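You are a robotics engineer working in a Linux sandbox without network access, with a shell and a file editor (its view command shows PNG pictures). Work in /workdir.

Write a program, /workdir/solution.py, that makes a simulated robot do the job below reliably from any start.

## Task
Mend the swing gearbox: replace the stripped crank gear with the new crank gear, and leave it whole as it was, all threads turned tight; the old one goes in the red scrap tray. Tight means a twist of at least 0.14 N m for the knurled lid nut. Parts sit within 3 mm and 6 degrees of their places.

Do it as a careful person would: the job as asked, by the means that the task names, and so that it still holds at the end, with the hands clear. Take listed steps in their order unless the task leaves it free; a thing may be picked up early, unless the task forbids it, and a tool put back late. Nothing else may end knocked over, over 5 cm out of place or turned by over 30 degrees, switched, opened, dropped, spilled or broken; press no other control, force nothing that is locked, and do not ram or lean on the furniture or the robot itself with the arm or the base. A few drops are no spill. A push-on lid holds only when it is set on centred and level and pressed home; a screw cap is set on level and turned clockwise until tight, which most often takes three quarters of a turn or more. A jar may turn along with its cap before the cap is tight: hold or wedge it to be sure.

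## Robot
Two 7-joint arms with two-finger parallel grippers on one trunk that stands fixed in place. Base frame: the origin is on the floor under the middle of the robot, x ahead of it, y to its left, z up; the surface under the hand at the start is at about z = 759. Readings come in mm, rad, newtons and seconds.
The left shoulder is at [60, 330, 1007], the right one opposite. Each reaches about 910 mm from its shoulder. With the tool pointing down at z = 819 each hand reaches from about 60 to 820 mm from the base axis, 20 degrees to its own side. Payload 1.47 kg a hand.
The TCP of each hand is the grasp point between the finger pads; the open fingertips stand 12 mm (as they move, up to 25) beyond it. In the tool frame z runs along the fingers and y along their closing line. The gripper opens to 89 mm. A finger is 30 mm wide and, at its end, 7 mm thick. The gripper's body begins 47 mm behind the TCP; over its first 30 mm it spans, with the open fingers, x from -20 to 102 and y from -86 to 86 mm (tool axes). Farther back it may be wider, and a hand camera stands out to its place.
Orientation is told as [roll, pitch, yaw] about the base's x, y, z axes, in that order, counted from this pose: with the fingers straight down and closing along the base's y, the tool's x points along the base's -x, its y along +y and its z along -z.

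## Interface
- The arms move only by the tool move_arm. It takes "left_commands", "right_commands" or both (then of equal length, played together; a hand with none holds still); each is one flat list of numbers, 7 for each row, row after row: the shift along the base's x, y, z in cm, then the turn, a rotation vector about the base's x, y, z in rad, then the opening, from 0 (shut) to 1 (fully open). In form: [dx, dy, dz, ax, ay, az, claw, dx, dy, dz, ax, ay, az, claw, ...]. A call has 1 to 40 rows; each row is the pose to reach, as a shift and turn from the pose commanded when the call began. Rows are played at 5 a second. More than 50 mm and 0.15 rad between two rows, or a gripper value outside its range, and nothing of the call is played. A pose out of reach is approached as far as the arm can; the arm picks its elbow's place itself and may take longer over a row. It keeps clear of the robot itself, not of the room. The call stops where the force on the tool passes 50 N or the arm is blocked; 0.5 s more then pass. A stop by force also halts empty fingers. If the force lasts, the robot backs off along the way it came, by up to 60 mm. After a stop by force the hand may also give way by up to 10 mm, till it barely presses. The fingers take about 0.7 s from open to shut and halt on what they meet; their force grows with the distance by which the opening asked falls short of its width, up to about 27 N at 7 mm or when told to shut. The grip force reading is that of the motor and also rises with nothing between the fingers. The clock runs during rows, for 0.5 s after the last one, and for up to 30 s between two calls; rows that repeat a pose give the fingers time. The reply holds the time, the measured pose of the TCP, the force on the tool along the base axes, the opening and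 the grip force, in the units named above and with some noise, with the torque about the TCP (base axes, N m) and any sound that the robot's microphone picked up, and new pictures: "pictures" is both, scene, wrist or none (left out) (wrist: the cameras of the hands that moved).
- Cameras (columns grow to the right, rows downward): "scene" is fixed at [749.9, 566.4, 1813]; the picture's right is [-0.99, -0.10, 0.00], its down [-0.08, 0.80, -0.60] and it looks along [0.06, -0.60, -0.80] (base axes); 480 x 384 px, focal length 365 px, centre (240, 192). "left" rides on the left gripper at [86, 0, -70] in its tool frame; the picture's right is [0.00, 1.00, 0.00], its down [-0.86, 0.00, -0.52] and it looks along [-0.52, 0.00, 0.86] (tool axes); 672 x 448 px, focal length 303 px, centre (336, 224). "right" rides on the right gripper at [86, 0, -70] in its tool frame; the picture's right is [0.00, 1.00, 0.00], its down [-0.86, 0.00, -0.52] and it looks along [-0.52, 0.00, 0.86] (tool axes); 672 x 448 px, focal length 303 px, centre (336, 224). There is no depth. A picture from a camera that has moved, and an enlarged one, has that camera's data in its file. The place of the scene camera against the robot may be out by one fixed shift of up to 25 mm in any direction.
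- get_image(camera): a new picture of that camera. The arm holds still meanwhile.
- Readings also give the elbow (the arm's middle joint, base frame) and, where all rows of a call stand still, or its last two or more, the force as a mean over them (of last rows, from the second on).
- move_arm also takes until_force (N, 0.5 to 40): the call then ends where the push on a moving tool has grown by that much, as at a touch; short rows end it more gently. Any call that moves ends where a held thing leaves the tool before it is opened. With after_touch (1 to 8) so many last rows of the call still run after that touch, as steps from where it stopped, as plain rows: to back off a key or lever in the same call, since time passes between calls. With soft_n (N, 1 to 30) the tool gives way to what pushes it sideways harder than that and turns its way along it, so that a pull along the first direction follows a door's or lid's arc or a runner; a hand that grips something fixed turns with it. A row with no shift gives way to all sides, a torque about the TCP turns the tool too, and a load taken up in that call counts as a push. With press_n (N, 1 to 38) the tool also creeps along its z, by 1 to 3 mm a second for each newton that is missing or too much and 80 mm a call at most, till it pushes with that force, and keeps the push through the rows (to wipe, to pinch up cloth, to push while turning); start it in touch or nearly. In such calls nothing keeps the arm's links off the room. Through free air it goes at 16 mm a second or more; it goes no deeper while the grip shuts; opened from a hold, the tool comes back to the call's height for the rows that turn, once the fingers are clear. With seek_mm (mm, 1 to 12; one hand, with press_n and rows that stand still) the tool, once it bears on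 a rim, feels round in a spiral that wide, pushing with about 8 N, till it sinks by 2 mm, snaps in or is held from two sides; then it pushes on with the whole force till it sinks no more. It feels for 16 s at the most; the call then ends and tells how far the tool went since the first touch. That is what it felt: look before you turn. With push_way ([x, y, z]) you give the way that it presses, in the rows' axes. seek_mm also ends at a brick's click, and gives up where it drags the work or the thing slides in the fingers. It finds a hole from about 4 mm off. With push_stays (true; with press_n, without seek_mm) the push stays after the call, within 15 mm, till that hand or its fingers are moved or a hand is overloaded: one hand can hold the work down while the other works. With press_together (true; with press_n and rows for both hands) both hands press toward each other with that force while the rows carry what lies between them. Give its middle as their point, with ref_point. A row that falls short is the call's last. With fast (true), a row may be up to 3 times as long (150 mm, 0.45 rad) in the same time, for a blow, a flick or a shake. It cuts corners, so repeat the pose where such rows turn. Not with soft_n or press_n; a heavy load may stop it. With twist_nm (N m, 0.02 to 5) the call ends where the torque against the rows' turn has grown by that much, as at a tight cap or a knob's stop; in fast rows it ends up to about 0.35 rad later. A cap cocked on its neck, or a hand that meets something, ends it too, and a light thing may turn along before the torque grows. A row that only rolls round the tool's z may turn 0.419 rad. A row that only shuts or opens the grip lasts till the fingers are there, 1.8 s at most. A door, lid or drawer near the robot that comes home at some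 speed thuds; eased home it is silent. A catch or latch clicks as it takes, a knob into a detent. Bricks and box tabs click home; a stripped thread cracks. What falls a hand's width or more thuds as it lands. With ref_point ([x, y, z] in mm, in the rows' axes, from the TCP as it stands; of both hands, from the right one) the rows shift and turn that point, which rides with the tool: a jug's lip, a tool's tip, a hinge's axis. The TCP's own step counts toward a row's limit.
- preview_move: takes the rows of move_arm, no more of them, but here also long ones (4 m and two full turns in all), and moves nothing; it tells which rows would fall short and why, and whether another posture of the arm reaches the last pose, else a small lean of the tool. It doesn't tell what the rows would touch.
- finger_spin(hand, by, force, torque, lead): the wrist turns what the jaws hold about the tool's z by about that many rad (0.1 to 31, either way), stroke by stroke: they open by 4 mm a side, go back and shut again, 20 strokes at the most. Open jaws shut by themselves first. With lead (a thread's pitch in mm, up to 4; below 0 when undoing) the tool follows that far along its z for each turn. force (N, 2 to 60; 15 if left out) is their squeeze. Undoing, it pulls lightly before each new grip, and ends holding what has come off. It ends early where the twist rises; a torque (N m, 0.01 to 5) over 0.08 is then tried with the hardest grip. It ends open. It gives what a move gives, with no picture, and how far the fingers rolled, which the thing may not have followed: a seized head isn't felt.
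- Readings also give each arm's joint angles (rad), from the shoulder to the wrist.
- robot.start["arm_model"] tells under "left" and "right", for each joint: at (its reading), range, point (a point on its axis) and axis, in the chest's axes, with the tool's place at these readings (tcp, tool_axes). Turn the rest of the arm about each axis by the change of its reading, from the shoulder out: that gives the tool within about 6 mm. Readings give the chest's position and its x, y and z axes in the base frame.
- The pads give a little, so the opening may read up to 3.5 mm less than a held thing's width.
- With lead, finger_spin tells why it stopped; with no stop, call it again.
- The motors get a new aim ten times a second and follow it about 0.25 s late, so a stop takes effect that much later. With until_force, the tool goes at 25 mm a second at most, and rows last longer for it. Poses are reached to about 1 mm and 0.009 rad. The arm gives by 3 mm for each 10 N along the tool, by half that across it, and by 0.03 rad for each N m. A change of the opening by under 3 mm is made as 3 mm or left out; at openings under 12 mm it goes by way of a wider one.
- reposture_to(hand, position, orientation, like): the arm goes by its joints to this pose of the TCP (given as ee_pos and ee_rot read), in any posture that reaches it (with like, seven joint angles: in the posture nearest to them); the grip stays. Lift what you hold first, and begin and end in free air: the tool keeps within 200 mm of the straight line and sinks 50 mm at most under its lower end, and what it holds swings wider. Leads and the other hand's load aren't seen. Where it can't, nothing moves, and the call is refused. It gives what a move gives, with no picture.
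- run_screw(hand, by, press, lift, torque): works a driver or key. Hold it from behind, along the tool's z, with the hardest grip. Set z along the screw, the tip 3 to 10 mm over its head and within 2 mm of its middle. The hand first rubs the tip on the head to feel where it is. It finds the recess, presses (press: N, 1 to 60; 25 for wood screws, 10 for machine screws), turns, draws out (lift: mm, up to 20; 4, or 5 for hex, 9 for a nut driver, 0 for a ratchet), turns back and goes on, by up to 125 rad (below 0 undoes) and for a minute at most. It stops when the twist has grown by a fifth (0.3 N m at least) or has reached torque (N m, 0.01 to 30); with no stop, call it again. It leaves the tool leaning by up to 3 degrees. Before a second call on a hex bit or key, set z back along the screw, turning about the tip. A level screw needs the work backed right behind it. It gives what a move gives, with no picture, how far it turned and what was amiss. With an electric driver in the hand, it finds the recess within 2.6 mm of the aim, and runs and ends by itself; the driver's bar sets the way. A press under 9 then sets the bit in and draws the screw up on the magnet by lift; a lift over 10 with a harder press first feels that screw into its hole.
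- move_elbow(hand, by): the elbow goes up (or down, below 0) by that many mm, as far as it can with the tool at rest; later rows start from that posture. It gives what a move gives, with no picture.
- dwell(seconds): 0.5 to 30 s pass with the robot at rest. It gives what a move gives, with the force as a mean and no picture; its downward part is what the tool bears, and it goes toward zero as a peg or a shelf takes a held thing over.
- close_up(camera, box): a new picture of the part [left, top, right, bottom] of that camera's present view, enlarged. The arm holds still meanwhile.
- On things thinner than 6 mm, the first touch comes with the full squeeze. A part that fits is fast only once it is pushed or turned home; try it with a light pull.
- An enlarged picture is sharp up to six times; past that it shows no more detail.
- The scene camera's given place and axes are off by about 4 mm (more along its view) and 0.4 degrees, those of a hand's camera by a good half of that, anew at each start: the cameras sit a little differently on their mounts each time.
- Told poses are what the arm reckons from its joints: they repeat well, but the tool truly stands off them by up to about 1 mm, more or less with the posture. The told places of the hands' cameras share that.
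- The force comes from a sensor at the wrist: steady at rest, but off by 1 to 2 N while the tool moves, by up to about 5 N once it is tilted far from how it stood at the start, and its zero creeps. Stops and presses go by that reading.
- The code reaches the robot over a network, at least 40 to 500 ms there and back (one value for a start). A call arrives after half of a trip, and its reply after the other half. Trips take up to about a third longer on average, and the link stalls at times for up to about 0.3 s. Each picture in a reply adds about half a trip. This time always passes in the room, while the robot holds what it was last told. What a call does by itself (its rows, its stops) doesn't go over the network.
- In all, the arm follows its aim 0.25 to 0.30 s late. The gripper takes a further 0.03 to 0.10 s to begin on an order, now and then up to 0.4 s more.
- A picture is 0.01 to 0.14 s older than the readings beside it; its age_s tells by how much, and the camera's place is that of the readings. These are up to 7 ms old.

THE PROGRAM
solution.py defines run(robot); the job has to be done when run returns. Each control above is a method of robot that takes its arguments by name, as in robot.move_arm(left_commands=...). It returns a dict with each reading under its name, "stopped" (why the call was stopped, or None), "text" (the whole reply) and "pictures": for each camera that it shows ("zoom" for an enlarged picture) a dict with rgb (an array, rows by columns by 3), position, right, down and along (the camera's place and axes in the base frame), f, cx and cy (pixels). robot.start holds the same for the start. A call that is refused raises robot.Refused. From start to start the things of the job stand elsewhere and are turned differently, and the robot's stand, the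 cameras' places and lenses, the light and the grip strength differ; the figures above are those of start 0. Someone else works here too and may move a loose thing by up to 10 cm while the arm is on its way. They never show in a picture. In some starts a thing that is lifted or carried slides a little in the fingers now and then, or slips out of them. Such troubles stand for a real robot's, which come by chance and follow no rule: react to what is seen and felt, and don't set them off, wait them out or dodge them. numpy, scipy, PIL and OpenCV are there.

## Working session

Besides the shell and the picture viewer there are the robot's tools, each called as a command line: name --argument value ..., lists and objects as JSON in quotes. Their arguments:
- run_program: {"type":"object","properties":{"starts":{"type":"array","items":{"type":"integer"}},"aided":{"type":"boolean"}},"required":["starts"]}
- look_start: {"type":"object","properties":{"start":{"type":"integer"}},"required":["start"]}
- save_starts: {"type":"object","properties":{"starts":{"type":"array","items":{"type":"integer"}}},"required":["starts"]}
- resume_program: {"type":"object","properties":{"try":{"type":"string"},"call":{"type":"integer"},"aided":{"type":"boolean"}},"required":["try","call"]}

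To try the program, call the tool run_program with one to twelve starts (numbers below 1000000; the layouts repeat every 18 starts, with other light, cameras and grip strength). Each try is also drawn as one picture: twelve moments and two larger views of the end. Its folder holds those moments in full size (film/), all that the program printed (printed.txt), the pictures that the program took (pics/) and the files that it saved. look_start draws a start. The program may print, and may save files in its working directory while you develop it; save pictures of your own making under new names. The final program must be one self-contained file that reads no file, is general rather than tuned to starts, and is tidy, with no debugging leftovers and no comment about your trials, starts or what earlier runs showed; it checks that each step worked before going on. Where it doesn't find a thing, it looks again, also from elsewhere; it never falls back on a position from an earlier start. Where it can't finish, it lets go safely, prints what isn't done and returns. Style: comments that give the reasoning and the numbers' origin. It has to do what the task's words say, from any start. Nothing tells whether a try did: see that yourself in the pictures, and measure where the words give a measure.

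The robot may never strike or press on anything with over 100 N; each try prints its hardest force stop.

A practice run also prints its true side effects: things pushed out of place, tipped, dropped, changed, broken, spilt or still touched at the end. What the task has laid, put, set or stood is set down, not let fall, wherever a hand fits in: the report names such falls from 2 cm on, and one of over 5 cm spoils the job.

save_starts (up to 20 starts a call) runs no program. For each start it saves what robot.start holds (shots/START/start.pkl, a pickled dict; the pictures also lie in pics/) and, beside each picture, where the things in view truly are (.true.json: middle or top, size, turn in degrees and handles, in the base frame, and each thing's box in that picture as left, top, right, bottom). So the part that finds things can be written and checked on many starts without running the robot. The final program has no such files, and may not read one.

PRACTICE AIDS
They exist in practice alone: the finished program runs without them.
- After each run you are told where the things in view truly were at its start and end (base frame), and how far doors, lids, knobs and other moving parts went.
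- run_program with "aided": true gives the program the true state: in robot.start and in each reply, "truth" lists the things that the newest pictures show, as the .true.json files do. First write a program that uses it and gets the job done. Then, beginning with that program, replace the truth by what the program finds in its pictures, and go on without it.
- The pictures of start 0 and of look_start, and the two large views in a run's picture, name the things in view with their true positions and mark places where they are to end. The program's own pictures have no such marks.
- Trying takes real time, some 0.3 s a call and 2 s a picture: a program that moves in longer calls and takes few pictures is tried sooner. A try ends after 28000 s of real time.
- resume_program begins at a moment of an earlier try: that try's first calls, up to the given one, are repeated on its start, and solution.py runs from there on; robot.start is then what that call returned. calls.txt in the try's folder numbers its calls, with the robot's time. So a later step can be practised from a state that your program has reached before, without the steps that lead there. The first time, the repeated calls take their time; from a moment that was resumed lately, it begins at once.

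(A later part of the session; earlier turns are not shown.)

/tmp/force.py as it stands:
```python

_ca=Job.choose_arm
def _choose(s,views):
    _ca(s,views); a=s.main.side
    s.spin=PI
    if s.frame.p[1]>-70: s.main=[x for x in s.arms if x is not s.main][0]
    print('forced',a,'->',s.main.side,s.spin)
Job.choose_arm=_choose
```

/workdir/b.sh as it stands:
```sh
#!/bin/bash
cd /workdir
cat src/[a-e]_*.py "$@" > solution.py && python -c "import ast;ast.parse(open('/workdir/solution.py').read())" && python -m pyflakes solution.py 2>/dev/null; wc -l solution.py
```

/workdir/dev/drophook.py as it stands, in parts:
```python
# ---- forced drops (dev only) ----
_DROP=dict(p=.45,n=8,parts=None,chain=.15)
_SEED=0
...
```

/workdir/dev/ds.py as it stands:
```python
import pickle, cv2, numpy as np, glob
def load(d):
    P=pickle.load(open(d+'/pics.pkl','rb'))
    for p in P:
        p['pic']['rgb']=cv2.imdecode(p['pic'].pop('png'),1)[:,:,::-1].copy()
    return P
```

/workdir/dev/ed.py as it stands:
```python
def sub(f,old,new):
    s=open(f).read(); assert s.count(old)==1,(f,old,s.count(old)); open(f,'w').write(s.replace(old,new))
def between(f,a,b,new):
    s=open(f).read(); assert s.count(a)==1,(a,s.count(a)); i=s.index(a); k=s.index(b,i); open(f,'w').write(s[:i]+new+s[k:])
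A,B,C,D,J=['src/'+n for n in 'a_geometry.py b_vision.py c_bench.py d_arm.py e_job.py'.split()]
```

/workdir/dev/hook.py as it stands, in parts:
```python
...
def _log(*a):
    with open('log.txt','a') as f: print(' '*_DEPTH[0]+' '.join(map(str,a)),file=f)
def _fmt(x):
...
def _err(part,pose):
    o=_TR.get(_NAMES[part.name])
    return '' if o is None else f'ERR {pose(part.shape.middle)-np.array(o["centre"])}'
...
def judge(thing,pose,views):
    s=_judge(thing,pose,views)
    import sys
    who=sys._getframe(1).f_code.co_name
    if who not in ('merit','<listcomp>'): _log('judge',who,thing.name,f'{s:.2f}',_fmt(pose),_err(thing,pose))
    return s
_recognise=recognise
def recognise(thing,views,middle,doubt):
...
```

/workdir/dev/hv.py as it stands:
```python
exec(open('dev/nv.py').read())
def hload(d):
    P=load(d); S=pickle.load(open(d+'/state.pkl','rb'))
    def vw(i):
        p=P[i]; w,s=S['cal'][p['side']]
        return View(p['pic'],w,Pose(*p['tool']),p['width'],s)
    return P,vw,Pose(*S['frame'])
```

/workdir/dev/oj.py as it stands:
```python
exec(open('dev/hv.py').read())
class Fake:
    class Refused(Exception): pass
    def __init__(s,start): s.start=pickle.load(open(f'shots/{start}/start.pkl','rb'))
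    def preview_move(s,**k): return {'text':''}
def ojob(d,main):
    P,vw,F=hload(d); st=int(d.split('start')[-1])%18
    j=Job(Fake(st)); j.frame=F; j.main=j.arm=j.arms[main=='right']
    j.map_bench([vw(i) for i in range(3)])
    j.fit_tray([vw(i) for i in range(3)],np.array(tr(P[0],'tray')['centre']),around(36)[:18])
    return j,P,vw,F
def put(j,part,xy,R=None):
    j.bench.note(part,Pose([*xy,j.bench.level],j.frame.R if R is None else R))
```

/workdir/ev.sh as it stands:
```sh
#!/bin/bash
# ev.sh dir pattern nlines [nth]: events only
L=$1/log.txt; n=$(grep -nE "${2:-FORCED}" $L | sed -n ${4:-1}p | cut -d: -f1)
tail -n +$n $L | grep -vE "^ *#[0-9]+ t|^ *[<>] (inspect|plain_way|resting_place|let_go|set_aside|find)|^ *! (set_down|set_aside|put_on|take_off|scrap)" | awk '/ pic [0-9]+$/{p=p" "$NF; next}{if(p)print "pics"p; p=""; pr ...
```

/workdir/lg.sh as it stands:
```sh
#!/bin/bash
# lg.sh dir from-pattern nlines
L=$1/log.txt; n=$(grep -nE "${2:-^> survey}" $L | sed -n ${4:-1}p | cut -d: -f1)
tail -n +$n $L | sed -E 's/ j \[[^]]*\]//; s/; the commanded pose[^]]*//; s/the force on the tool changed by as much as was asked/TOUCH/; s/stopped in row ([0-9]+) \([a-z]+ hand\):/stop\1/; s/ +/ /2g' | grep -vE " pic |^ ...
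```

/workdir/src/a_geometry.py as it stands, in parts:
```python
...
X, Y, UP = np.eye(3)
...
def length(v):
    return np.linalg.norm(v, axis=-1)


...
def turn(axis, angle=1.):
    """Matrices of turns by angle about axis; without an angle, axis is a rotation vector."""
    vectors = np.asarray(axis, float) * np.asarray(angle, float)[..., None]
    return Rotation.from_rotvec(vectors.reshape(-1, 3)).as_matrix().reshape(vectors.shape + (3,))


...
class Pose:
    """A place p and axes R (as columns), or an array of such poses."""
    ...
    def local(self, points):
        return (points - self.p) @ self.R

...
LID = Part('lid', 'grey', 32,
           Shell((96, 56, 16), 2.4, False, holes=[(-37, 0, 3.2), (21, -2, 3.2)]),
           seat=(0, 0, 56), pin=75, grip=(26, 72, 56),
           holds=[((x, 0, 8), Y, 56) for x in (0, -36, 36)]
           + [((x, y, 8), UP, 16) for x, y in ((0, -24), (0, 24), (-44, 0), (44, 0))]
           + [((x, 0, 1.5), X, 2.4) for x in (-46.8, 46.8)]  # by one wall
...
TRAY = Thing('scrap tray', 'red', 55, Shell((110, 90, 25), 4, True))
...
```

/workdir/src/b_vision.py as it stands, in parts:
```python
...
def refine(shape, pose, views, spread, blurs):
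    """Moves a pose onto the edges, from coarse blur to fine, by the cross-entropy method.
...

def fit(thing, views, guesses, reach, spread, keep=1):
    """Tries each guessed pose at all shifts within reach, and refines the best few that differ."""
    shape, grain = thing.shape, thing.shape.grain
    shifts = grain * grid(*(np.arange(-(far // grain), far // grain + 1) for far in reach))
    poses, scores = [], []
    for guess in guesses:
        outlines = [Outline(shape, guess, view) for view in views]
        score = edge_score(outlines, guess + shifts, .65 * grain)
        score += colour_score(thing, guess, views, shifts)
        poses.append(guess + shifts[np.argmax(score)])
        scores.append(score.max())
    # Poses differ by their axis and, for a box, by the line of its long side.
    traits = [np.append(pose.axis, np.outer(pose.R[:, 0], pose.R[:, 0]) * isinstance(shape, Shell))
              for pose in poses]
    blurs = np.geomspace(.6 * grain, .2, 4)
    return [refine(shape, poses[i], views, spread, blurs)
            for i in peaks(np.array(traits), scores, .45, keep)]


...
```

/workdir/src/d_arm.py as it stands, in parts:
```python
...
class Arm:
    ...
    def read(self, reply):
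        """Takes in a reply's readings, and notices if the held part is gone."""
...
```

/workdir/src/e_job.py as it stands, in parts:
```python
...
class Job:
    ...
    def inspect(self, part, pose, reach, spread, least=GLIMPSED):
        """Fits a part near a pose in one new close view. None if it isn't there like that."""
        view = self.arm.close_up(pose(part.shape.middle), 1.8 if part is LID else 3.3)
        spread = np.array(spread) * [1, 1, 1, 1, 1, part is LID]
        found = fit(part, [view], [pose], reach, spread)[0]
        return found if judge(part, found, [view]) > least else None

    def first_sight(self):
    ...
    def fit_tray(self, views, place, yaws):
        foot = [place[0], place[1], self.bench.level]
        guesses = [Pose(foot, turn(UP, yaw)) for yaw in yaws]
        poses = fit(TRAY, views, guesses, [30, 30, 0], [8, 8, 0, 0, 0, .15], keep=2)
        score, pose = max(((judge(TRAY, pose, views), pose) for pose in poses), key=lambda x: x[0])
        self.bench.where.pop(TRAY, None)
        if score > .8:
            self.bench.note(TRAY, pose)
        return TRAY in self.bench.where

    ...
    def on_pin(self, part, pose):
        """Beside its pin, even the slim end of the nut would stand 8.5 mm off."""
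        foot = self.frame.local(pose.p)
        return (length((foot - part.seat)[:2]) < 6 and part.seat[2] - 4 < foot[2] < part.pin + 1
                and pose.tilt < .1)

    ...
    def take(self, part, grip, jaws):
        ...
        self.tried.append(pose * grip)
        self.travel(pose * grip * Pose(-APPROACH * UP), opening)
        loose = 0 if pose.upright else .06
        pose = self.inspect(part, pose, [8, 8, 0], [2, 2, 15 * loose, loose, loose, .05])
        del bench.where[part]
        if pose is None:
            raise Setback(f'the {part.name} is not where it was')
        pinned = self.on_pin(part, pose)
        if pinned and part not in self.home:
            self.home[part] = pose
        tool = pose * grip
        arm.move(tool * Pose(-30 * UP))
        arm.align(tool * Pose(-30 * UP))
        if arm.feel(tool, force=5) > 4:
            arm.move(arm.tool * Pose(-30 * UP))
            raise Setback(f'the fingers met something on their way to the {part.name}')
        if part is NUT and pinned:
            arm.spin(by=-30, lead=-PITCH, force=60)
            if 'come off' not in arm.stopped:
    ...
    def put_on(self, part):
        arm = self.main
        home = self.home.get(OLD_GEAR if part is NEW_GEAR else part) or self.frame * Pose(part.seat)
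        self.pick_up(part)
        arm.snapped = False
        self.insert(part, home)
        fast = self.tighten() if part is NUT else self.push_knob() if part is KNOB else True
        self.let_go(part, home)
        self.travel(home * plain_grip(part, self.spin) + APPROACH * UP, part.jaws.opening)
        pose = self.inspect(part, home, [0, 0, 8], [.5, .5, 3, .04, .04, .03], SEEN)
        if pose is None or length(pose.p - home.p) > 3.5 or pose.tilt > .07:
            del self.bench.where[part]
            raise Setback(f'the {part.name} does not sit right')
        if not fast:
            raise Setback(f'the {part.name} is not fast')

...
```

```bash
cd /workdir && ./ev.sh runs/064_start110 "> take lid <" 3; ./ev.sh runs/064_start110 "> put_on lid " 40 | cut -c1-150; ./lg.sh runs/064_start110 "> insert lid " 14
```

```text
> take lid <[ 0. 0. 26.] yaw 180 lean 0> [72,56] 
pics 11
judge inspect lid 1.08 <[509. -47.5 813.9] hd -90 tilt 0.0> ERR [-0.97 -5.51 -1.08]
> put_on lid 
> take lid <[ 0. 0. 26.] yaw 180 lean 0> [72,56] 
pics 30
judge inspect lid 1.61 <[ 396.1 -115. 757.9] hd -90 tilt 0.0> ERR [-0.87 0.04 -1.08]
> insert lid <[509. -47.5 813.9] hd -90 tilt 0.0> 
pics 31
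judge inspect lid 1.24 <[508.9 -47.1 857.9] hd -89 tilt 1.1> ERR [-0.92 -0.15 -2.09]
pics 32
judge inspect lid 1.13 <[508.7 -46. 817.9] hd -92 tilt 2.9> ERR [-1.36 -2.58 2.91]
> put_on lid 
pics 33 34 35 36 37 38
recognise lid [507.16 -44.53 805.92] 1.64 <[509.8 -42.9 813.4] hd -91 tilt 0.6> ERR [-0.31 0.05 -1.62]
> take lid <[ 0. 0. 26.] yaw 180 lean 0> [72,56] 
pics 39
judge inspect lid 1.44 <[509.3 -42.8 813.9] hd -91 tilt 0.0> ERR [-0.69 0.18 -1.08]
> insert lid <[509. -47.5 813.9] hd -90 tilt 0.0> 
pics 40
judge inspect lid 1.24 <[509.2 -46.5 858.4] hd -90 tilt 0.0> ERR [-0.81 0.51 -1.62]
pics 41
judge inspect lid 1.20 <[509.7 -46.5 815.3] hd -92 tilt 4.4> ERR [-0.37 -6.09 0.31]
> put_on lid 
pics 42 43 44 45 46 47
recognise lid [507.16 -44.53 805.92] 1.63 <[509.6 -41.7 813.1] hd -91 tilt 0.8> ERR [-0.48 -0.68 -1.88]
> take lid <[ 0. 0. 26.] yaw 180 lean 0> [72,56] 
pics 48
judge inspect lid 1.11 <[509.1 -47.4 813.9] hd -91 tilt 0.0> ERR [-0.89 -6.42 -1.08]
> insert lid <[509. -47.5 813.9] hd -90 tilt 0.0> 
pics 49
judge inspect lid 0.76 <[508.9 -47.2 859.1] hd -90 tilt 3.5> ERR [-1.01 -6.64 0.04]
pics 50
judge inspect lid 1.16 <[510.2 -47.1 815.6] hd -91 tilt 4.7> ERR [-0.8 -6.72 0.62]
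> put_on lid 
pics 51 52 53 54 55 56
recognise lid [507.16 -44.53 805.92] 1.65 <[510.3 -41.9 813.4] hd -90 tilt 1.4> ERR [-0.92 -0.86 -1.61]
> take lid <[ 0. 0. 26.] yaw 180 lean 0> [72,56] 
pics 57
judge inspect lid 1.43 <[509.8 -41.5 813.9] hd -90 tilt 0.0> ERR [-1.16 -0.52 -1.08]
> insert lid <[509. -47.5 813.9] hd -90 tilt 0.0> 
pics 58
judge inspect lid 1.25 <[509.1 -47.5 858.9] hd -90 tilt 0.5> ERR [-0.97 0.44 -2.05]
 > insert lid <[509. -47.5 813.9] hd -90 tilt 0.0> 
  #165 t496.2 r 2r <[ 396. -115.3 818.6] yaw 89 lean 0> F [ 0.5 -0.1 -1.2] w 55.9 e 292 
  #166 t499.6 r 12r <[509.3 -47.3 884.7] yaw 91 lean 0> F [ 0.5 -0.1 -1.2] w 55.9 e 265 
   judge inspect lid 1.24 <[508.9 -47.1 857.9] hd -89 tilt 1.1> ERR [-0.92 -0.15 -2.09]
  #168 t503.2 r 8r <[509. -47.5 863.7] yaw 90 lean 0> F [ 0.3 -0.2 -1.1] w 55.9 e 261 {'until_force': 3} 
  #169 t505.0 r 10r <[510.1 -47.4 857.2] yaw 90 lean 0> F [ 0.8 0. -0.3] w 55.9 e 259 {'until_force': 3} ["stop4 TOUCH]
  #170 t506.6 r 8r <[510.1 -47.5 857.2] yaw 90 lean 0> F [ 0.3 -0.4 -0.1] w 55.9 e 259 {'until_force': 7} ["stop3 TOUCH]
  #171 t515.7 r 3r <[508.9 -42.6 839.6] yaw 89 lean 0> F [ 0.6 0.3 -0.1] w 55.9 e 254 {'press_n': 6, 'seek_mm': 3} ['the right tool went since the first touch: [-1.3, 4.8, -17.5]', 'stop3 it sank and 
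  #172 t517.2 r 2r <[508.9 -42.5 839.6] yaw 89 lean 0> F [ 0.2 -0.3 0.1] w 55.9 e 254 {'until_force': 3} ["stop2 TOUCH]
  #173 t518.9 r 2r <[508.9 -42.3 839.6] yaw 89 lean 0> F [ 0.1 -0.2 -0.2] w 55.9 e 254 {'until_force': 7} ["stop2 TOUCH]
 > let_go lid <[509. -47.5 813.9] hd -90 tilt 0.0> 
  #174 t521.0 r 3r <[508.9 -42.3 839.6] yaw 89 lean 0> F [ 0.4 -0.2 -0.4] w 72.4 e 254 
  #175 t522.4 r 2r <[509.1 -42.3 884.9] yaw 89 lean 0> F [ 0.2 -0.2 -0.3] w 72.4 e 265 
 #176 t523.8 r 2r <[508.9 -47.5 884.3] yaw 90 lean 0> F [ 0.5 -0.1 -0.5] w 72.4 e 265 
```

```bash
cd /workdir && python - <<'EOF'
exec(open('dev/ed.py').read())
sub(J,"""        found = fit(part, [view], [pose], reach, spread)[0]
        return found if judge(part, found, [view]) > least else None
""","""        # A coarse search can end on the wrong one of two parallel edges, so a fine one competes.
        poses = fit(part, [view], [pose], reach, spread)
        poses.append(refine(part.shape, pose, [view], spread, (1, .5, .2)))
        score, found = best_of(part, poses, [view])
        return found if score > least else None
""")
sub(J,"""        score, pose = max(((judge(TRAY, pose, views), pose) for pose in poses), key=lambda x: x[0])
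""","""        score, pose = best_of(TRAY, poses, views)
""")
sub(B,"""def fit(thing, views,""","""def best_of(thing, poses, views):
    return max(((judge(thing, pose, views), pose) for pose in poses), key=lambda pair: pair[0])


def fit(thing, views,""")
sub(J,"""        if pinned and part not in self.home:
            self.home[part] = pose
""","""        if length(self.frame.local(pose.p) - part.seat) < 3:  # frame and camera are that good
            self.home.setdefault(part, pose)
""")
sub(J,"""        if pose is None or length(pose.p - home.p) > 3.5 or pose.tilt > .07:
""","""        seated = pose is not None and self.on_pin(part, pose) and pose.p[2] < home.p[2] + 3.5
        if not seated or pose.tilt > .07:
""")
s=open('dev/hook.py').read()
s=s.replace("""    if who not in ('merit','<listcomp>'): _log""","""    if who not in ('merit','<listcomp>','<genexpr>'): _log""")
s=s.replace("_recognise=recognise","""_best_of=best_of
def best_of(thing,poses,views):
    import sys
    s,pose=_best_of(thing,poses,views)
    _log('judge',sys._getframe(1).f_code.co_name,thing.name,f'{s:.2f}',_fmt(pose),_err(thing,pose),'' if pose is poses[0] or length(pose.p-poses[0].p)<1.5 else 'ALT')
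    return s,pose
_recognise=recognise""")
open('dev/hook.py','w').write(s)
EOF
./b.sh dev/hook.py /tmp/force.py; cat > /tmp/lid2.py <<'EOF'
exec(open('dev/oj.py').read())
import glob
# how wide is the basin of the two-candidate fit?
rng=np.random.default_rng(1)
for d in ['runs/064_start110','runs/064_start118','runs/064_start120','runs/063_start115','runs/058_start70007','runs/058_start99991','runs/058_start81234']:
    L=open(d+'/log.txt').read(); P,vw,F=hload(d); out=[]
    for m in list(re.finditer(r'> take lid <',L))[:2]:
        n=int(re.search(r'pic (\d+)',L[m.end():])[1]); v=vw(n); o=tr(P[n],'gearbox lid')
        k=[k for k in o if 'turn' in k or 'yaw' in k][0]
        true=Pose(np.array(o['centre'])-8*UP,turn(UP,np.radians(o[k]))); spread=np.array([2,2,0,0,0,.05]); row=[]
        for off in (-6,-4,-2,0,2,4,6):
            g=true*Pose([off,rng.normal(),0])+UP*(F.p[2]-759)
            ps=fit(LID,[v],[g],[8,8,0],spread); e0=length((ps[0].p-true.p)[:2])
            ps.append(refine(LID.shape,g,[v],spread,(1,.5,.2))); s,p=best_of(LID,ps,[v])
            row.append('%.0f/%.0f'%(e0,length((p.p-true.p)[:2])))
        out.append(' '.join(row))
    print(d[5:],' | '.join(out))
EOF
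./b.sh >/dev/null; python /tmp/lid2.py
```

```text
1870 solution.pyTraceback (most recent call last):
  File "/tmp/lid2.py", line 8, in <module>
    n=int(re.search(r'pic (\d+)',L[m.end():])[1]); v=vw(n); o=tr(P[n],'gearbox lid')
                                                              ~~^^^^^^^^^^^^^^^^^^^^
  File "<string>", line 11, in tr
KeyError: 'gearbox lid'
```

```bash
cd /workdir && sed -i "s/o=tr(P\[n\],'gearbox lid')/o=[o for o in P[n]['truth'] if o['name']=='gearbox lid'][0]/" /tmp/lid2.py && head -3 dev/nv.py && python /tmp/lid2.py
```

```text
import sys,glob,time,json,pickle; sys.path.insert(0,'dev')
from ds import load; from mont import mont
import os
064_start110 1/1 1/1 1/1 6/1 1/1 11/1 1/1 | 1/1 1/1 1/1 1/1 1/1 1/1 1/1
064_start118 1/1 1/1 1/1 1/1 1/1 1/1 1/1 | 1/1 1/1 1/1 1/1 1/1 1/1 1/1
064_start120 1/1 1/1 1/1 1/1 1/1 1/1 1/1 | 1/1 1/1 1/1 1/1 1/1 1/1 1/1
063_start115 0/0 0/0 1/1 1/1 0/1 0/1 1/1 | 1/1 1/1 1/1 1/1 1/1 1/1 1/1
058_start70007 1/1 1/1 1/1 1/1 1/1 1/1 1/1 | 1/1 1/1 1/1 1/1 1/1 1/1 1/1
058_start99991 1/1 1/1 1/1 1/1 1/1 1/1 1/1 | 1/1 1/1 1/1 1/1 1/1 1/1 1/1
058_start81234 1/1 1/1 1/1 1/1 1/1 1/1 1/1 | 1/1 1/1 1/1 1/1 1/1 1/1 1/1
```

```bash
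cd /workdir && ./b.sh dev/hook.py /tmp/force.py
```

```text
1870 solution.py
```

run_program --starts '[110]' --aided true

```text
start 110: the program ran to its end; ended at 753 s after 220 calls; force stops 0; side effects: none; picture: runs/065_start110/film.png
truly, at the start (base frame, mm): new crank gear middle [439.0, -19.0, 772.0], turned 96.0 degrees; gearbox lid middle [510.0, -42.0, 823.0], turned -90.0 degrees; knurled lid nut middle [510.0, -5.0, 841.0], turned -90.0 degrees; swing knob middle [508.0, -63.0, 847.0], turned -90.0 degrees; swing scrap top [484.0, 135.0, 763.0], turned -69.0 degrees; red scrap tray middle [484.0, 135.0, 771.0], turned -69.0 degrees
truly, at the end (base frame, mm): new crank gear middle [508.0, -36.0, 812.0], turned 92.0 degrees; gearbox lid middle [511.0, -42.0, 823.0], turned -90.0 degrees; knurled lid nut middle [510.0, -5.0, 841.0], turned 21.0 degrees; swing knob middle [508.0, -63.0, 847.0], turned -90.0 degrees; stripped crank gear middle [484.0, 133.0, 776.0], turned -90.0 degrees; swing scrap top [484.0, 135.0, 763.0], turned -69.0 degrees
truly, parts that move: press ram slides from 0 (shut) to 44 (open) mm: -0 at the start, -0 to -0 on the way, -0 at the end; press lever turns from 0 (shut) to 115 (open) degrees: -0 at the start, -0 to -0 on the way, -0 at the end; third right small parts rack drawer slides from 0 (shut) to 125 (open) mm: 0 at the start, 0 to 0 on the way, 0 at the end; bottom right small parts rack drawer slides from 0 (shut) to 125 (open) mm: 0 at the start, 0 to 0 on the way, 0 at the end
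forced left -> right 3.141592653589793
fit the worm wheel: the worm wheel is not where it was; trying again
The gearbox is mended.
calls 220 clock 752.7 cpu 47
```

```bash
cd /workdir && sed -i 's/_DROP=dict(p=.45,n=8/_DROP=dict(p=.25,n=3/' dev/drophook.py && ./b.sh dev/hook.py dev/drophook.py
```

```text
1896 solution.py
```

run_program --starts '[126,127,130,131,134,136,139,141]' --aided true

```text
start 126: the program ran to its end; ended at 736 s after 270 calls; force stops 0; side effects: none; picture: runs/066_start126/film.png
truly, at the start (base frame, mm): new crank gear middle [647.0, 138.0, 772.0], turned 40.0 degrees; gearbox lid middle [610.0, -42.0, 823.0], turned -90.0 degrees; knurled lid nut middle [610.0, -5.0, 841.0], turned -90.0 degrees; swing knob middle [608.0, -63.0, 847.0], turned -90.0 degrees; swing scrap top [505.0, 47.0, 763.0], turned -92.0 degrees; red scrap tray middle [505.0, 47.0, 771.0], turned -92.0 degrees
truly, at the end (base frame, mm): gearbox lid middle [610.0, -42.0, 823.0], turned -90.0 degrees; knurled lid nut middle [610.0, -5.0, 841.0], turned -67.0 degrees; swing knob middle [608.0, -63.0, 847.0], turned -17.0 degrees; stripped crank gear middle [509.0, 40.0, 776.0], turned -90.0 degrees; swing scrap top [505.0, 47.0, 763.0], turned -92.0 degrees
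truly, parts that move: press ram slides from 0 (shut) to 44 (open) mm: -0 at the start, -0 to -0 on the way, -0 at the end
fit the new crank gear: dropped
push the knob home: dropped
The gearbox is mended.
calls 270 clock 735.9 cpu 63

start 127: the program ran to its end; ended at 727 s after 261 calls; force stops 0; side effects: none; picture: runs/066_start127/film.png
truly, at the start (base frame, mm): new crank gear middle [674.0, 15.0, 772.0], turned -141.0 degrees; gearbox lid middle [610.0, -142.0, 823.0], turned -90.0 degrees; knurled lid nut middle [610.0, -105.0, 841.0], turned -90.0 degrees; swing knob middle [608.0, -163.0, 847.0], turned -90.0 degrees; swing scrap top [511.0, -113.0, 763.0], turned -101.0 degrees; red scrap tray middle [511.0, -113.0, 771.0], turned -101.0 degrees
truly, at the end (base frame, mm): new crank gear middle [608.0, -136.0, 812.0], turned -139.0 degrees; gearbox lid middle [610.0, -142.0, 823.0], turned -90.0 degrees; knurled lid nut middle [610.0, -105.0, 841.0], turned 2.0 degrees; swing knob middle [608.0, -163.0, 847.0], turned -90.0 degrees; stripped crank gear middle [516.0, -108.0, 776.0], turned -75.0 degrees; swing scrap top [511.0, -113.0, 763.0], turned -101.0 degrees
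truly, parts that move: press ram slides from 0 (shut) to 44 (open) mm: -0 at the start, -0 to -0 on the way, -0 at the end; press lever turns from 0 (shut) to 115 (open) degrees: -0 at the start, -0 to -0 on the way, -0 at the end
fit the lid: dropped
The gearbox is mended.
calls 261 clock 726.6 cpu 71

start 130: the program ran to its end; ended at 777 s after 260 calls; force stops 0; side effects: swing gear on the floor; picture: runs/066_start130/film.png
truly, at the start (base frame, mm): new crank gear middle [519.0, -99.0, 772.0], turned -85.0 degrees; gearbox lid middle [610.0, -142.0, 823.0], turned -90.0 degrees; knurled lid nut middle [610.0, -105.0, 841.0], turned -90.0 degrees; swing knob middle [608.0, -163.0, 847.0], turned -90.0 degrees; swing scrap top [572.0, 39.0, 763.0], turned 8.0 degrees; red scrap tray middle [572.0, 39.0, 771.0], turned 8.0 degrees
truly, at the end (base frame, mm): new crank gear middle [324.0, -112.0, 13.0], turned -102.0 degrees; worm wheel middle [708.0, -120.0, 772.0], turned -116.0 degrees; gearbox lid middle [497.0, -208.0, 767.0], turned -90.0 degrees; knurled lid nut middle [699.0, -40.0, 769.0], turned -159.0 degrees; swing knob middle [724.0, -172.0, 773.0], turned -90.0 degrees; stripped crank gear middle [567.0, 35.0, 776.0], turned -90.0 degrees; swing scrap top [572.0, 39.0, 763.0], turned 8.0 degrees
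truly, parts that move: press ram slides from 0 (shut) to 44 (open) mm: -0 at the start, -0 to -0 on the way, -0 at the end; press lever turns from 0 (shut) to 115 (open) degrees: -0 at the start, -0 to -0 on the way, -0 at the end; left front guard clip turns from 0 (shut) to 90 (open) degrees: 90 at the start, 90 to 90 on the way, 90 at the end
unscrew the lid nut: dropped; the lid nut is not where it was
lift the worm wheel out: dropped
fit the new crank gear: dropped; the new crank gear is not where it was
Giving up: the new crank gear is nowhere to be seen. Not done: fit the new crank gear; fit the worm wheel; fit the lid; screw the lid nut tight; push the knob home; see that the stripped gear is still in the tray.
calls 260 clock 777.0 cpu 186

start 131: the program ran to its end; ended at 469 s after 149 calls; force stops 0; side effects: none; picture: runs/066_start131/film.png
truly, at the start (base frame, mm): new crank gear middle [468.0, 399.0, 772.0], turned 22.0 degrees; gearbox lid middle [567.0, 437.0, 823.0], turned -45.0 degrees; knurled lid nut middle [541.0, 463.0, 841.0], turned -45.0 degrees; swing knob middle [581.0, 421.0, 847.0], turned -45.0 degrees; swing scrap top [428.0, 561.0, 763.0], turned 173.0 degrees; red scrap tray middle [428.0, 561.0, 771.0], turned 173.0 degrees
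truly, at the end (base frame, mm): new crank gear middle [468.0, 399.0, 772.0], turned 22.0 degrees; worm wheel middle [581.0, 421.0, 812.0], turned -45.0 degrees; gearbox lid middle [466.0, 661.0, 767.0], turned 26.0 degrees; knurled lid nut middle [533.0, 564.0, 769.0], turned -6.0 degrees; swing knob middle [660.0, 505.0, 773.0], turned -45.0 degrees; stripped crank gear middle [561.0, 440.0, 812.0], turned -45.0 degrees; swing scrap top [426.0, 560.0, 763.0], turned 173.0 degrees; red scrap tray middle [426.0, 560.0, 771.0], turned 173.0 degrees
truly, parts that move: press ram slides from 0 (shut) to 44 (open) mm: -0 at the start, -0 to -0 on the way, -0 at the end
lift the lid off: dropped; the arm was stopped: out of reach; the arm was stopped: out of reach; the arm was stopped: out of reach; the arm was stopped: out of reach; the arm was stopped: out of reach; the arm was stopped: out of reach; the arm was stopped: out of reach
Giving up: too often. Not done: lift the lid off; lift the worm wheel out; put the stripped gear into the scrap tray; fit the new crank gear; fit the worm wheel; fit the lid; screw the lid nut tight; push the knob home; see that the stripped gear is still in the tray.
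take the hand clear: the arm was stopped: out of reach; the arm was stopped: out of reach
calls 148 clock 469.4 cpu 64

start 134: the program ran to its end; ended at 876 s after 293 calls; force stops 0; side effects: none; picture: runs/066_start134/film.png
truly, at the start (base frame, mm): new crank gear middle [699.0, 95.0, 772.0], turned -138.0 degrees; gearbox lid middle [610.0, -42.0, 823.0], turned -90.0 degrees; knurled lid nut middle [610.0, -5.0, 841.0], turned -90.0 degrees; swing knob middle [608.0, -63.0, 847.0], turned -90.0 degrees; swing scrap top [586.0, 112.0, 763.0], turned 53.0 degrees; red scrap tray middle [586.0, 112.0, 771.0], turned 53.0 degrees
truly, at the end (base frame, mm): gearbox lid middle [611.0, -42.0, 823.0], turned -90.0 degrees; knurled lid nut middle [610.0, -5.0, 841.0], turned -90.0 degrees; swing knob middle [608.0, -63.0, 847.0], turned -29.0 degrees; stripped crank gear middle [591.0, 120.0, 776.0], turned -90.0 degrees; swing scrap top [586.0, 112.0, 763.0], turned 53.0 degrees
truly, parts that move: press ram slides from 0 (shut) to 44 (open) mm: -0 at the start, -0 to -0 on the way, -0 at the end
pull the knob off: dropped
fit the lid: dropped
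screw the lid nut tight: dropped
The gearbox is mended.
calls 293 clock 875.5 cpu 89

start 136: the program ran to its end; ended at 1282 s after 409 calls; force stops 0; side effects: swing lid on the floor; picture: runs/066_start136/film.png
truly, at the start (base frame, mm): new crank gear middle [493.0, 117.0, 772.0], turned 38.0 degrees; gearbox lid middle [567.0, -58.0, 823.0], turned -45.0 degrees; knurled lid nut middle [541.0, -32.0, 841.0], turned -45.0 degrees; swing knob middle [581.0, -74.0, 847.0], turned -45.0 degrees; swing scrap top [422.0, -20.0, 763.0], turned -92.0 degrees; red scrap tray middle [422.0, -20.0, 771.0], turned -92.0 degrees
truly, at the end (base frame, mm): new crank gear middle [493.0, 117.0, 772.0], turned 38.0 degrees; worm wheel middle [581.0, -74.0, 812.0], turned -45.0 degrees; gearbox lid middle [532.0, -34.0, 8.0], turned -107.0 degrees; knurled lid nut middle [516.0, 53.0, 769.0], turned -1.0 degrees; swing knob middle [633.0, -7.0, 773.0], turned -45.0 degrees; stripped crank gear middle [561.0, -55.0, 812.0], turned -45.0 degrees; swing scrap top [430.0, -22.0, 763.0], turned -93.0 degrees; sponge middle [495.0, 566.0, 916.0]; nail brush middle [580.0, 637.0, 917.0], turned -53.0 degrees
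truly, parts that move: press ram slides from 0 (shut) to 44 (open) mm: -0 at the start, -0 to -0 on the way, -0 at the end; press lever turns from 0 (shut) to 115 (open) degrees: -0 at the start, -0 to -0 on the way, -0 at the end
pull the knob off: dropped
lift the lid off: dropped; the fingers met something on their way to the lid; the lid will not stand up; dropped; the fingers did not close on the lid
Giving up: the lid is nowhere to be seen. Not done: lift the lid off; lift the worm wheel out; put the stripped gear into the scrap tray; fit the new crank gear; fit the worm wheel; fit the lid; screw the lid nut tight; push the knob home; see that the stripped gear is still in the tray.
calls 409 clock 1281.9 cpu 370

start 139: the program ran to its end; ended at 1027 s after 335 calls; force stops 0; side effects: none; picture: runs/066_start139/film.png
truly, at the start (base frame, mm): new crank gear middle [696.0, -96.0, 772.0], turned -96.0 degrees; gearbox lid middle [610.0, -92.0, 823.0], turned -90.0 degrees; knurled lid nut middle [610.0, -55.0, 841.0], turned -90.0 degrees; swing knob middle [608.0, -113.0, 847.0], turned -90.0 degrees; swing scrap top [538.0, 21.0, 763.0], turned 41.0 degrees; red scrap tray middle [538.0, 21.0, 771.0], turned 41.0 degrees
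truly, at the end (base frame, mm): new crank gear middle [608.0, -86.0, 812.0], turned -95.0 degrees; gearbox lid middle [610.0, -92.0, 823.0], turned -90.0 degrees; knurled lid nut middle [610.0, -55.0, 841.0], turned -10.0 degrees; swing knob middle [659.0, -135.0, 781.0], turned -111.0 degrees; stripped crank gear middle [548.0, 26.0, 776.0], turned -169.0 degrees; swing scrap top [538.0, 21.0, 763.0], turned 41.0 degrees
truly, parts that move: press ram slides from 0 (shut) to 44 (open) mm: -0 at the start, -0 to -0 on the way, -0 at the end
put the stripped gear into the scrap tray: dropped; dropped
push the knob home: dropped; there is no way to take hold of the knob; there is no way to take hold of the knob; there is no way to take hold of the knob; there is no way to take hold of the knob; there is no way to take hold of the knob; there is no way to take hold of the knob; there is no way to take hold of the knob
Giving up: too often. Not done: push the knob home; see that the stripped gear is still in the tray.
calls 335 clock 1027.0 cpu 177

start 141: the program ran to its end; ended at 865 s after 237 calls; force stops 0; side effects: swing lid on the floor; picture: runs/066_start141/film.png
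truly, at the start (base frame, mm): new crank gear middle [689.0, -8.0, 772.0], turned 33.0 degrees; gearbox lid middle [660.0, -92.0, 823.0], turned -90.0 degrees; knurled lid nut middle [660.0, -55.0, 841.0], turned -90.0 degrees; swing knob middle [658.0, -113.0, 847.0], turned -90.0 degrees; swing scrap top [568.0, 112.0, 763.0], turned -70.0 degrees; red scrap tray middle [568.0, 112.0, 771.0], turned -70.0 degrees
truly, at the end (base frame, mm): new crank gear middle [689.0, -8.0, 772.0], turned 33.0 degrees; worm wheel middle [658.0, -113.0, 812.0], turned -90.0 degrees; gearbox lid middle [415.0, 150.0, 8.0], turned -48.0 degrees; knurled lid nut middle [630.0, 22.0, 769.0], turned -20.0 degrees; swing knob middle [570.0, -26.0, 773.0], turned 157.0 degrees; stripped crank gear middle [658.0, -86.0, 812.0], turned -90.0 degrees; swing scrap top [568.0, 112.0, 763.0], turned -70.0 degrees
truly, parts that move: press ram slides from 0 (shut) to 44 (open) mm: -0 at the start, -0 to -0 on the way, -0 at the end; press lever turns from 0 (shut) to 115 (open) degrees: -0 at the start, -0 to -0 on the way, -0 at the end
pull the knob off: dropped
lift the lid off: dropped; the fingers did not close on the lid
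Giving up: the lid is nowhere to be seen. Not done: lift the lid off; lift the worm wheel out; put the stripped gear into the scrap tray; fit the new crank gear; fit the worm wheel; fit the lid; screw the lid nut tight; push the knob home; see that the stripped gear is still in the tray.
calls 237 clock 864.5 cpu 233
```

```bash
cd /workdir && cat > dev/track.py <<'EOF'
import pickle,sys
P=pickle.load(open(sys.argv[1]+'/pics.pkl','rb')); last=None
for i,p in enumerate(P):
    for o in p['truth'] or []:
        if o['name'].endswith(sys.argv[2]) and (last is None or max(abs(a-b) for a,b in zip(o['centre'],last))>2): last=o['centre']; print('pic',i,'call',p['tag'],last,end='; ')
print()
EOF
python dev/track.py runs/066_start141 "gearbox lid"; ./ev.sh runs/066_start141 "FORCED DROP lid" 7 | cut -c1-150;  ./lg.sh runs/066_start141 "> take lid <" 14 2; echo; python dev/track.py runs/066_start130 "new crank gear";  ./ev.sh runs/066_start130 "FORCED DROP new" 12 | cut -c1-150; echo; n=$(grep -n "the arm was stopped" runs/066_start131/log.txt | head -1 | cut -d: -f1); sed -n "$((n-7)),$((n+9))p" runs/066_start131/log.txt | sed -E 's/F \[[^]]*\]//; s/ +/ /g; s/approached as far as the arm can//' | cut -c1-250
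```

```text
pic 0 call 3 [660.0, -92.0, 823.0]; pic 26 call 119 [415.0, 150.0, 8.0]; 
FORCED DROP lid [ 14.75 -54.71 133.5 ]
> take_off lid 
pics 26 27 28 29 30 31
recognise lid [665.75 -54.48 807.1 ] 0.39 <[660.1 -77.1 788.4] hd 88 tilt 14.6> ERR [ 244.08 -225.35 788.12]
pics 32 33 34
recognise lid [ 449.75 -318.48 767.1 ] 0.75 <[ 473.2 -266.5 783.7] hd 90 tilt 104.2> ERR [ 50.4 -416.45 773.71]
pics 35 36 37
  > take lid <[ 0. -35.3 8. ] hd 0 tilt 90.0> [32,16] 
   #176 t649.1 r 9r <[ 445.1 -265.6 859. ] yaw -90 lean 14> F [ 0.3 -0.5 0.1] w 32.4 e 297 
    judge inspect lid 0.84 <[ 472.2 -267.9 783.9] hd 90 tilt 106.2> ERR [ 49.5 -417.85 773.65] 
   #178 t651.5 r 2r <[ 446.4 -268.1 844.5] yaw -90 lean 16> F [ 0.1 -0.5 -0.1] w 32.4 e 298 
   #179 t653.2 r 4r <[ 447.3 -267.5 844.3] yaw -90 lean 16> F [ 0.2 -0.3 0. ] w 32.4 e 298 
   #180 t655.0 r 4r <[ 445.3 -267.4 843.9] yaw -90 lean 16> F [ 0.3 -0.4 -0.2] w 32.4 e 298 
   #181 t656.7 r 4r <[ 446.6 -267.8 845. ] yaw -90 lean 16> F [ 0.3 -0.4 -0.1] w 32.4 e 298 
   #182 t660.1 r 12r <[ 454.7 -268.2 814.7] yaw -90 lean 16> F [-0.1 -0.8 0.2] w 32.4 e 295 {'until_force': 5} 
   #183 t662.0 r 3r <[ 454.6 -268.2 814.8] yaw -90 lean 16> F [ 0.1 -0.5 -0.2] w 0.0 e 296 
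   #184 t663.9 r 3r <[ 454.6 -268.2 814.8] yaw -90 lean 16> F [ 0.1 -0.5 0. ] w 32.0 e 296 
   #185 t665.2 r 2r <[ 445.9 -267.8 844.1] yaw -90 lean 16> F [ 0. -0.4 -0.4] w 32.0 e 298 
  ! take Setback('the fingers did not close on the lid') 
 ! shift Setback('the fingers did not close on the lid') 
! take_off Setback('the fingers did not close on the lid') 

pic 0 call 3 [519.0, -99.0, 772.0]; pic 38 call 160 [324.0, -112.0, 13.0]; 
FORCED DROP new crank gear [-13.11 -18.24 127.71]
! insert Setback('dropped') 
> put_on new crank gear 
pics 38 39 40 41 42 43
recognise new crank gear [ 579.36 -108.02 812.2 ] 0.55 <[583.1 -99.2 824.8] yaw -93 lean 60> ERR [259.19 1.58 805.26]
pics 44 45 46
recognise new crank gear [ 478.11 -171.77 782.2 ] 0.30 <[ 473.8 -173.1 798.6] yaw 1 lean 63> ERR [161.32 -61.13 779.61]
pics 47 48 49
recognise new crank gear [ 624.36 -183.02 812.2 ] 0.09 <[ 631.8 -169.7 810.3] hd 171 tilt 76.9> ERR [295.16 -58.45 800.27]
pics 50 51 52 53 54
recognise new crank gear [ 466.86 -168.02 767.2 ] 0.20 <[ 486. -162.5 756.4] hd 84 tilt 99.1> ERR [161.9 -37.69 741.37]
pics 55 56 57

 #111 t394.1 l 12r <[483.2 655.5 790. ] yaw -166 lean 61> w 18.4 j [-1.2 0.42 0.4 2.33 2.4 0.63 -2.96] e 247 {'until_force': 5} 
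 #112 t395.8 l 3r <[483.2 655.5 790. ] yaw -166 lean 61> w 2.9 j [-1.2 0.42 0.4 2.33 2.4 0.63 -2.96] e 247 
 #113 t397.5 l 5r <[483. 655.2 800. ] yaw -166 lean 61> w 2.9 j [-1.2 0.39 0.41 2.34 2.39 0.62 -2.93] e 253 {'until_force': 12} 
 > set_down <[503.3 678.3 806.7] hd 103 tilt 60.0> 
 #114 t398.8 l 3r <[482.9 655.6 827.4] yaw -166 lean 61> w 2.9 j [-1.21 0.3 0.43 2.36 2.34 0.58 -2.84] e 265 
 #115 t407.6 l 40r <[511.7 660.8 894.2] yaw 167 lean 37> w 2.9 j [-0.42 0.52 0.12 1.71 2.21 -0.74 -3.05] e 229 
 #116 t411.9 l 40r <[519.1 663.4 895.4] yaw 159 lean 42> w 2.9 j [-0.89 0.99 0.99 1.47 1.58 -1.47 -3.06] e 138 ['left hand out of reach, : row 18 (row 18: joint 7 at its end (1 is at the shoulder); short by 2.0 mm and 0.052 rad)']
 ! set_down Setback('the arm was stopped: out of reach') 
 ! shift Setback('the arm was stopped: out of reach') 
! take_off Setback('the arm was stopped: out of reach') 
> set_aside 
 > resting_place left lid <[-34.2 -26.8 -15. ] hd 0 tilt 60.3> [18.40,2.40] [-0.8 -0.33 0.5 ] <[519.1 663.4 895.4] yaw 159 lean 42> 
 < resting_place <[568.3 676.3 806.7] hd 73 tilt 60.0> 0.2s 
 > set_down <[568.3 676.3 806.7] hd 73 tilt 60.0> 
 #117 t413.0 l 35r <[519.1 663.2 895.2] yaw 159 lean 42> w 2.9 j [-0.9 1. 1.02 1.48 1.56 -1.48 -3.06] e 135 ['left hand out of reach, : row 1 (row 1: joint 7 at its end (1 is at the shoulder); short by 8.0 mm and 0.087 rad)']
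 ! set_down Setback('the arm was stopped: out of reach') 
! set_aside Setback('the arm was stopped: out of reach') 
```

```bash
cd /workdir && ./ev.sh runs/066_start136 "FORCED DROP lid" 200 | grep -vE "^(pics|< (shift|take_off|scrap|put_on)|> (take_off|withdraw|reset)|! shift)" | cut -c1-135 | head -48; grep -l "left the tool" runs/0[2-6]*/log.txt | while read f; do grep -q FORCED $f || echo $f $(grep -B14 -m1 "left the tool" $f | grep -oE "> (take|insert|set_down|resting_place) [a-z ]+" | tail -1); done
```

```text
FORCED DROP lid [ 8.9 -33.74 133.4 ]
recognise lid [ 517.08 -147.35 767.2 ] 1.68 <[ 520.9 -157.3 774.8] yaw 142 lean 1> ERR [-0.2 0.77 -0.19]
> shift lid 
#87 preview every row is in reach
> take lid <[-45.2 0. -10. ] hd 0 tilt 60.0> [72,56] 
judge inspect lid 1.67 <[ 520.8 -156.9 774.7] yaw 142 lean 0> ERR [-0.17 1.03 -0.27] 
! take Setback('the fingers met something on their way to the lid') 
recognise lid [ 517.08 -147.35 767.2 ] 1.66 <[ 520.8 -157.3 774.7] yaw 142 lean 0> ERR [-0.14 0.71 -0.34]
> shift lid 
#109 preview every row is in reach
> take lid <[-30.6 26.8 -13.3] hd 0 tilt 60.0> [18.40,2.40] 
judge inspect lid 1.84 <[ 520.6 -156.5 775. ] yaw 142 lean 1> ERR [-0.34 1.42 -0.02] 
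> set_down <[ 501.8 -140.1 806.9] hd 152 tilt 60.0> 
recognise lid [ 461.08 -163.35 767.2 ] 1.64 <[ 445.8 -168.5 774.8] yaw -171 lean 0> ERR [-0.19 0.51 -0.17]
> shift lid 
#140 preview right hand would fall short: row 17, 18, 19, 20 (row 17: joint 6, 7 at its end (1 is at the shoulder); short by 23.0 mm an
#150 preview left hand would fall short: row 15 (row 15: joint 5, 7 at its end (1 is at the shoulder); short by 1.0 mm and 0.157 rad; a
#154 preview right hand would fall short: row 8, 9, 10, 11, 12, 13, 14, 15, 16, 17, 18, 19, 20, 21, 22, 23 (row 8: joint 2, 7 at its en
#155 preview right hand would fall short: row 8, 9, 10, 11, 12, 13, 14, 15, 16, 17, 18, 19, 20 (row 8: joint 2, 7 at its end (1 is at t
#156 preview right hand would fall short: row 9, 10, 11, 12, 13, 14, 15, 16, 17, 18, 19, 20, 21, 22, 23, 24 (row 9: the arm would meet 
#157 preview every row is in reach
> take lid <[-46.8 5.6 -16.7] hd -90 tilt 52.5> [18.40,2.40] 
judge inspect lid 1.75 <[ 446. -168.6 774.7] yaw -171 lean 1> ERR [ 0.16 0.31 -0.25] 
> set_down <[ 473.7 -134.1 787.2] hd -0 tilt 90.0> 
recognise lid [541.08 -27.35 799.2 ] 0.50 <[553. -41.5 788.3] yaw 139 lean 63> ERR [ 74.29 104.76 -2.36]
recognise lid [ 469.08 -131.35 775.2 ] 1.06 <[ 473.4 -154. 790. ] hd -0 tilt 101.9> ERR [-0.55 -5.13 1.39]
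> shift lid 
#192 preview every row is in reach
> take lid <[ 0. -35.3 8. ] hd 0 tilt 90.0> [32,16] 
judge inspect lid 1.01 <[ 463.3 -155. 790.5] hd -0 tilt 105.1> ERR [-10.68 -6.23 1.39] 
> set_down <[ 475.7 -128.6 773.2] hd 30 tilt 30.0> 
recognise lid [ 485.08 -115.35 767.2 ] 1.64 <[ 483.1 -120. 775.3] yaw -149 lean 1> ERR [ 0.19 -0.01 0.27]
> shift lid 
#219 preview every row is in reach
> take lid <[-30.6 -26.8 -13.3] hd 0 tilt 60.0> [18.40,2.40] 
judge inspect lid 1.80 <[ 482.7 -120.1 775.4] yaw -149 lean 0> ERR [-0.33 -0.15 0.44] 
> set_down <[ 496.1 -146.4 806.9] hd 103 tilt 60.0> 
recognise lid [ 509.08 -131.35 767.2 ] 1.81 <[ 516.8 -125.8 779.1] yaw 41 lean 5> ERR [0.3 0.66 0.17]
> shift lid 
#248 preview every row is in reach
> take lid <[ 30.6 26.8 -13.3] hd 180 tilt 60.0> [18.40,2.40] 
judge inspect lid 1.94 <[ 516.3 -126.3 779.9] yaw 41 lean 5> ERR [-0.24 0.18 0.9 ] 
> set_down <[ 496.1 -146.4 806.9] hd -77 tilt 60.0> 
FORCED DROP lid [ 10.1 -106.49 123.23]
recognise lid [ 469.08 -107.35 767.2 ] 1.68 <[ 454.4 -111.1 775. ] yaw 7 lean 0> ERR [ 0.42 -0.07 -0.01]
> shift lid 
#274 preview every row is in reach
> take lid <[ 30.6 -26.8 -13.3] hd 180 tilt 60.0> [18.40,2.40] 
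runs/023_start7/log.txt
runs/024_start14/log.txt
runs/024_start20/log.txt
runs/024_start23/log.txt
runs/029_start0/log.txt > resting_place left lid
runs/030_start1/log.txt > insert lid
runs/030_start3/log.txt > resting_place left lid nut
runs/032_start7/log.txt > insert lid
runs/032_start8/log.txt > take lid
runs/044_start58/log.txt > resting_place right lid nut
runs/058_start123456/log.txt > insert lid
```

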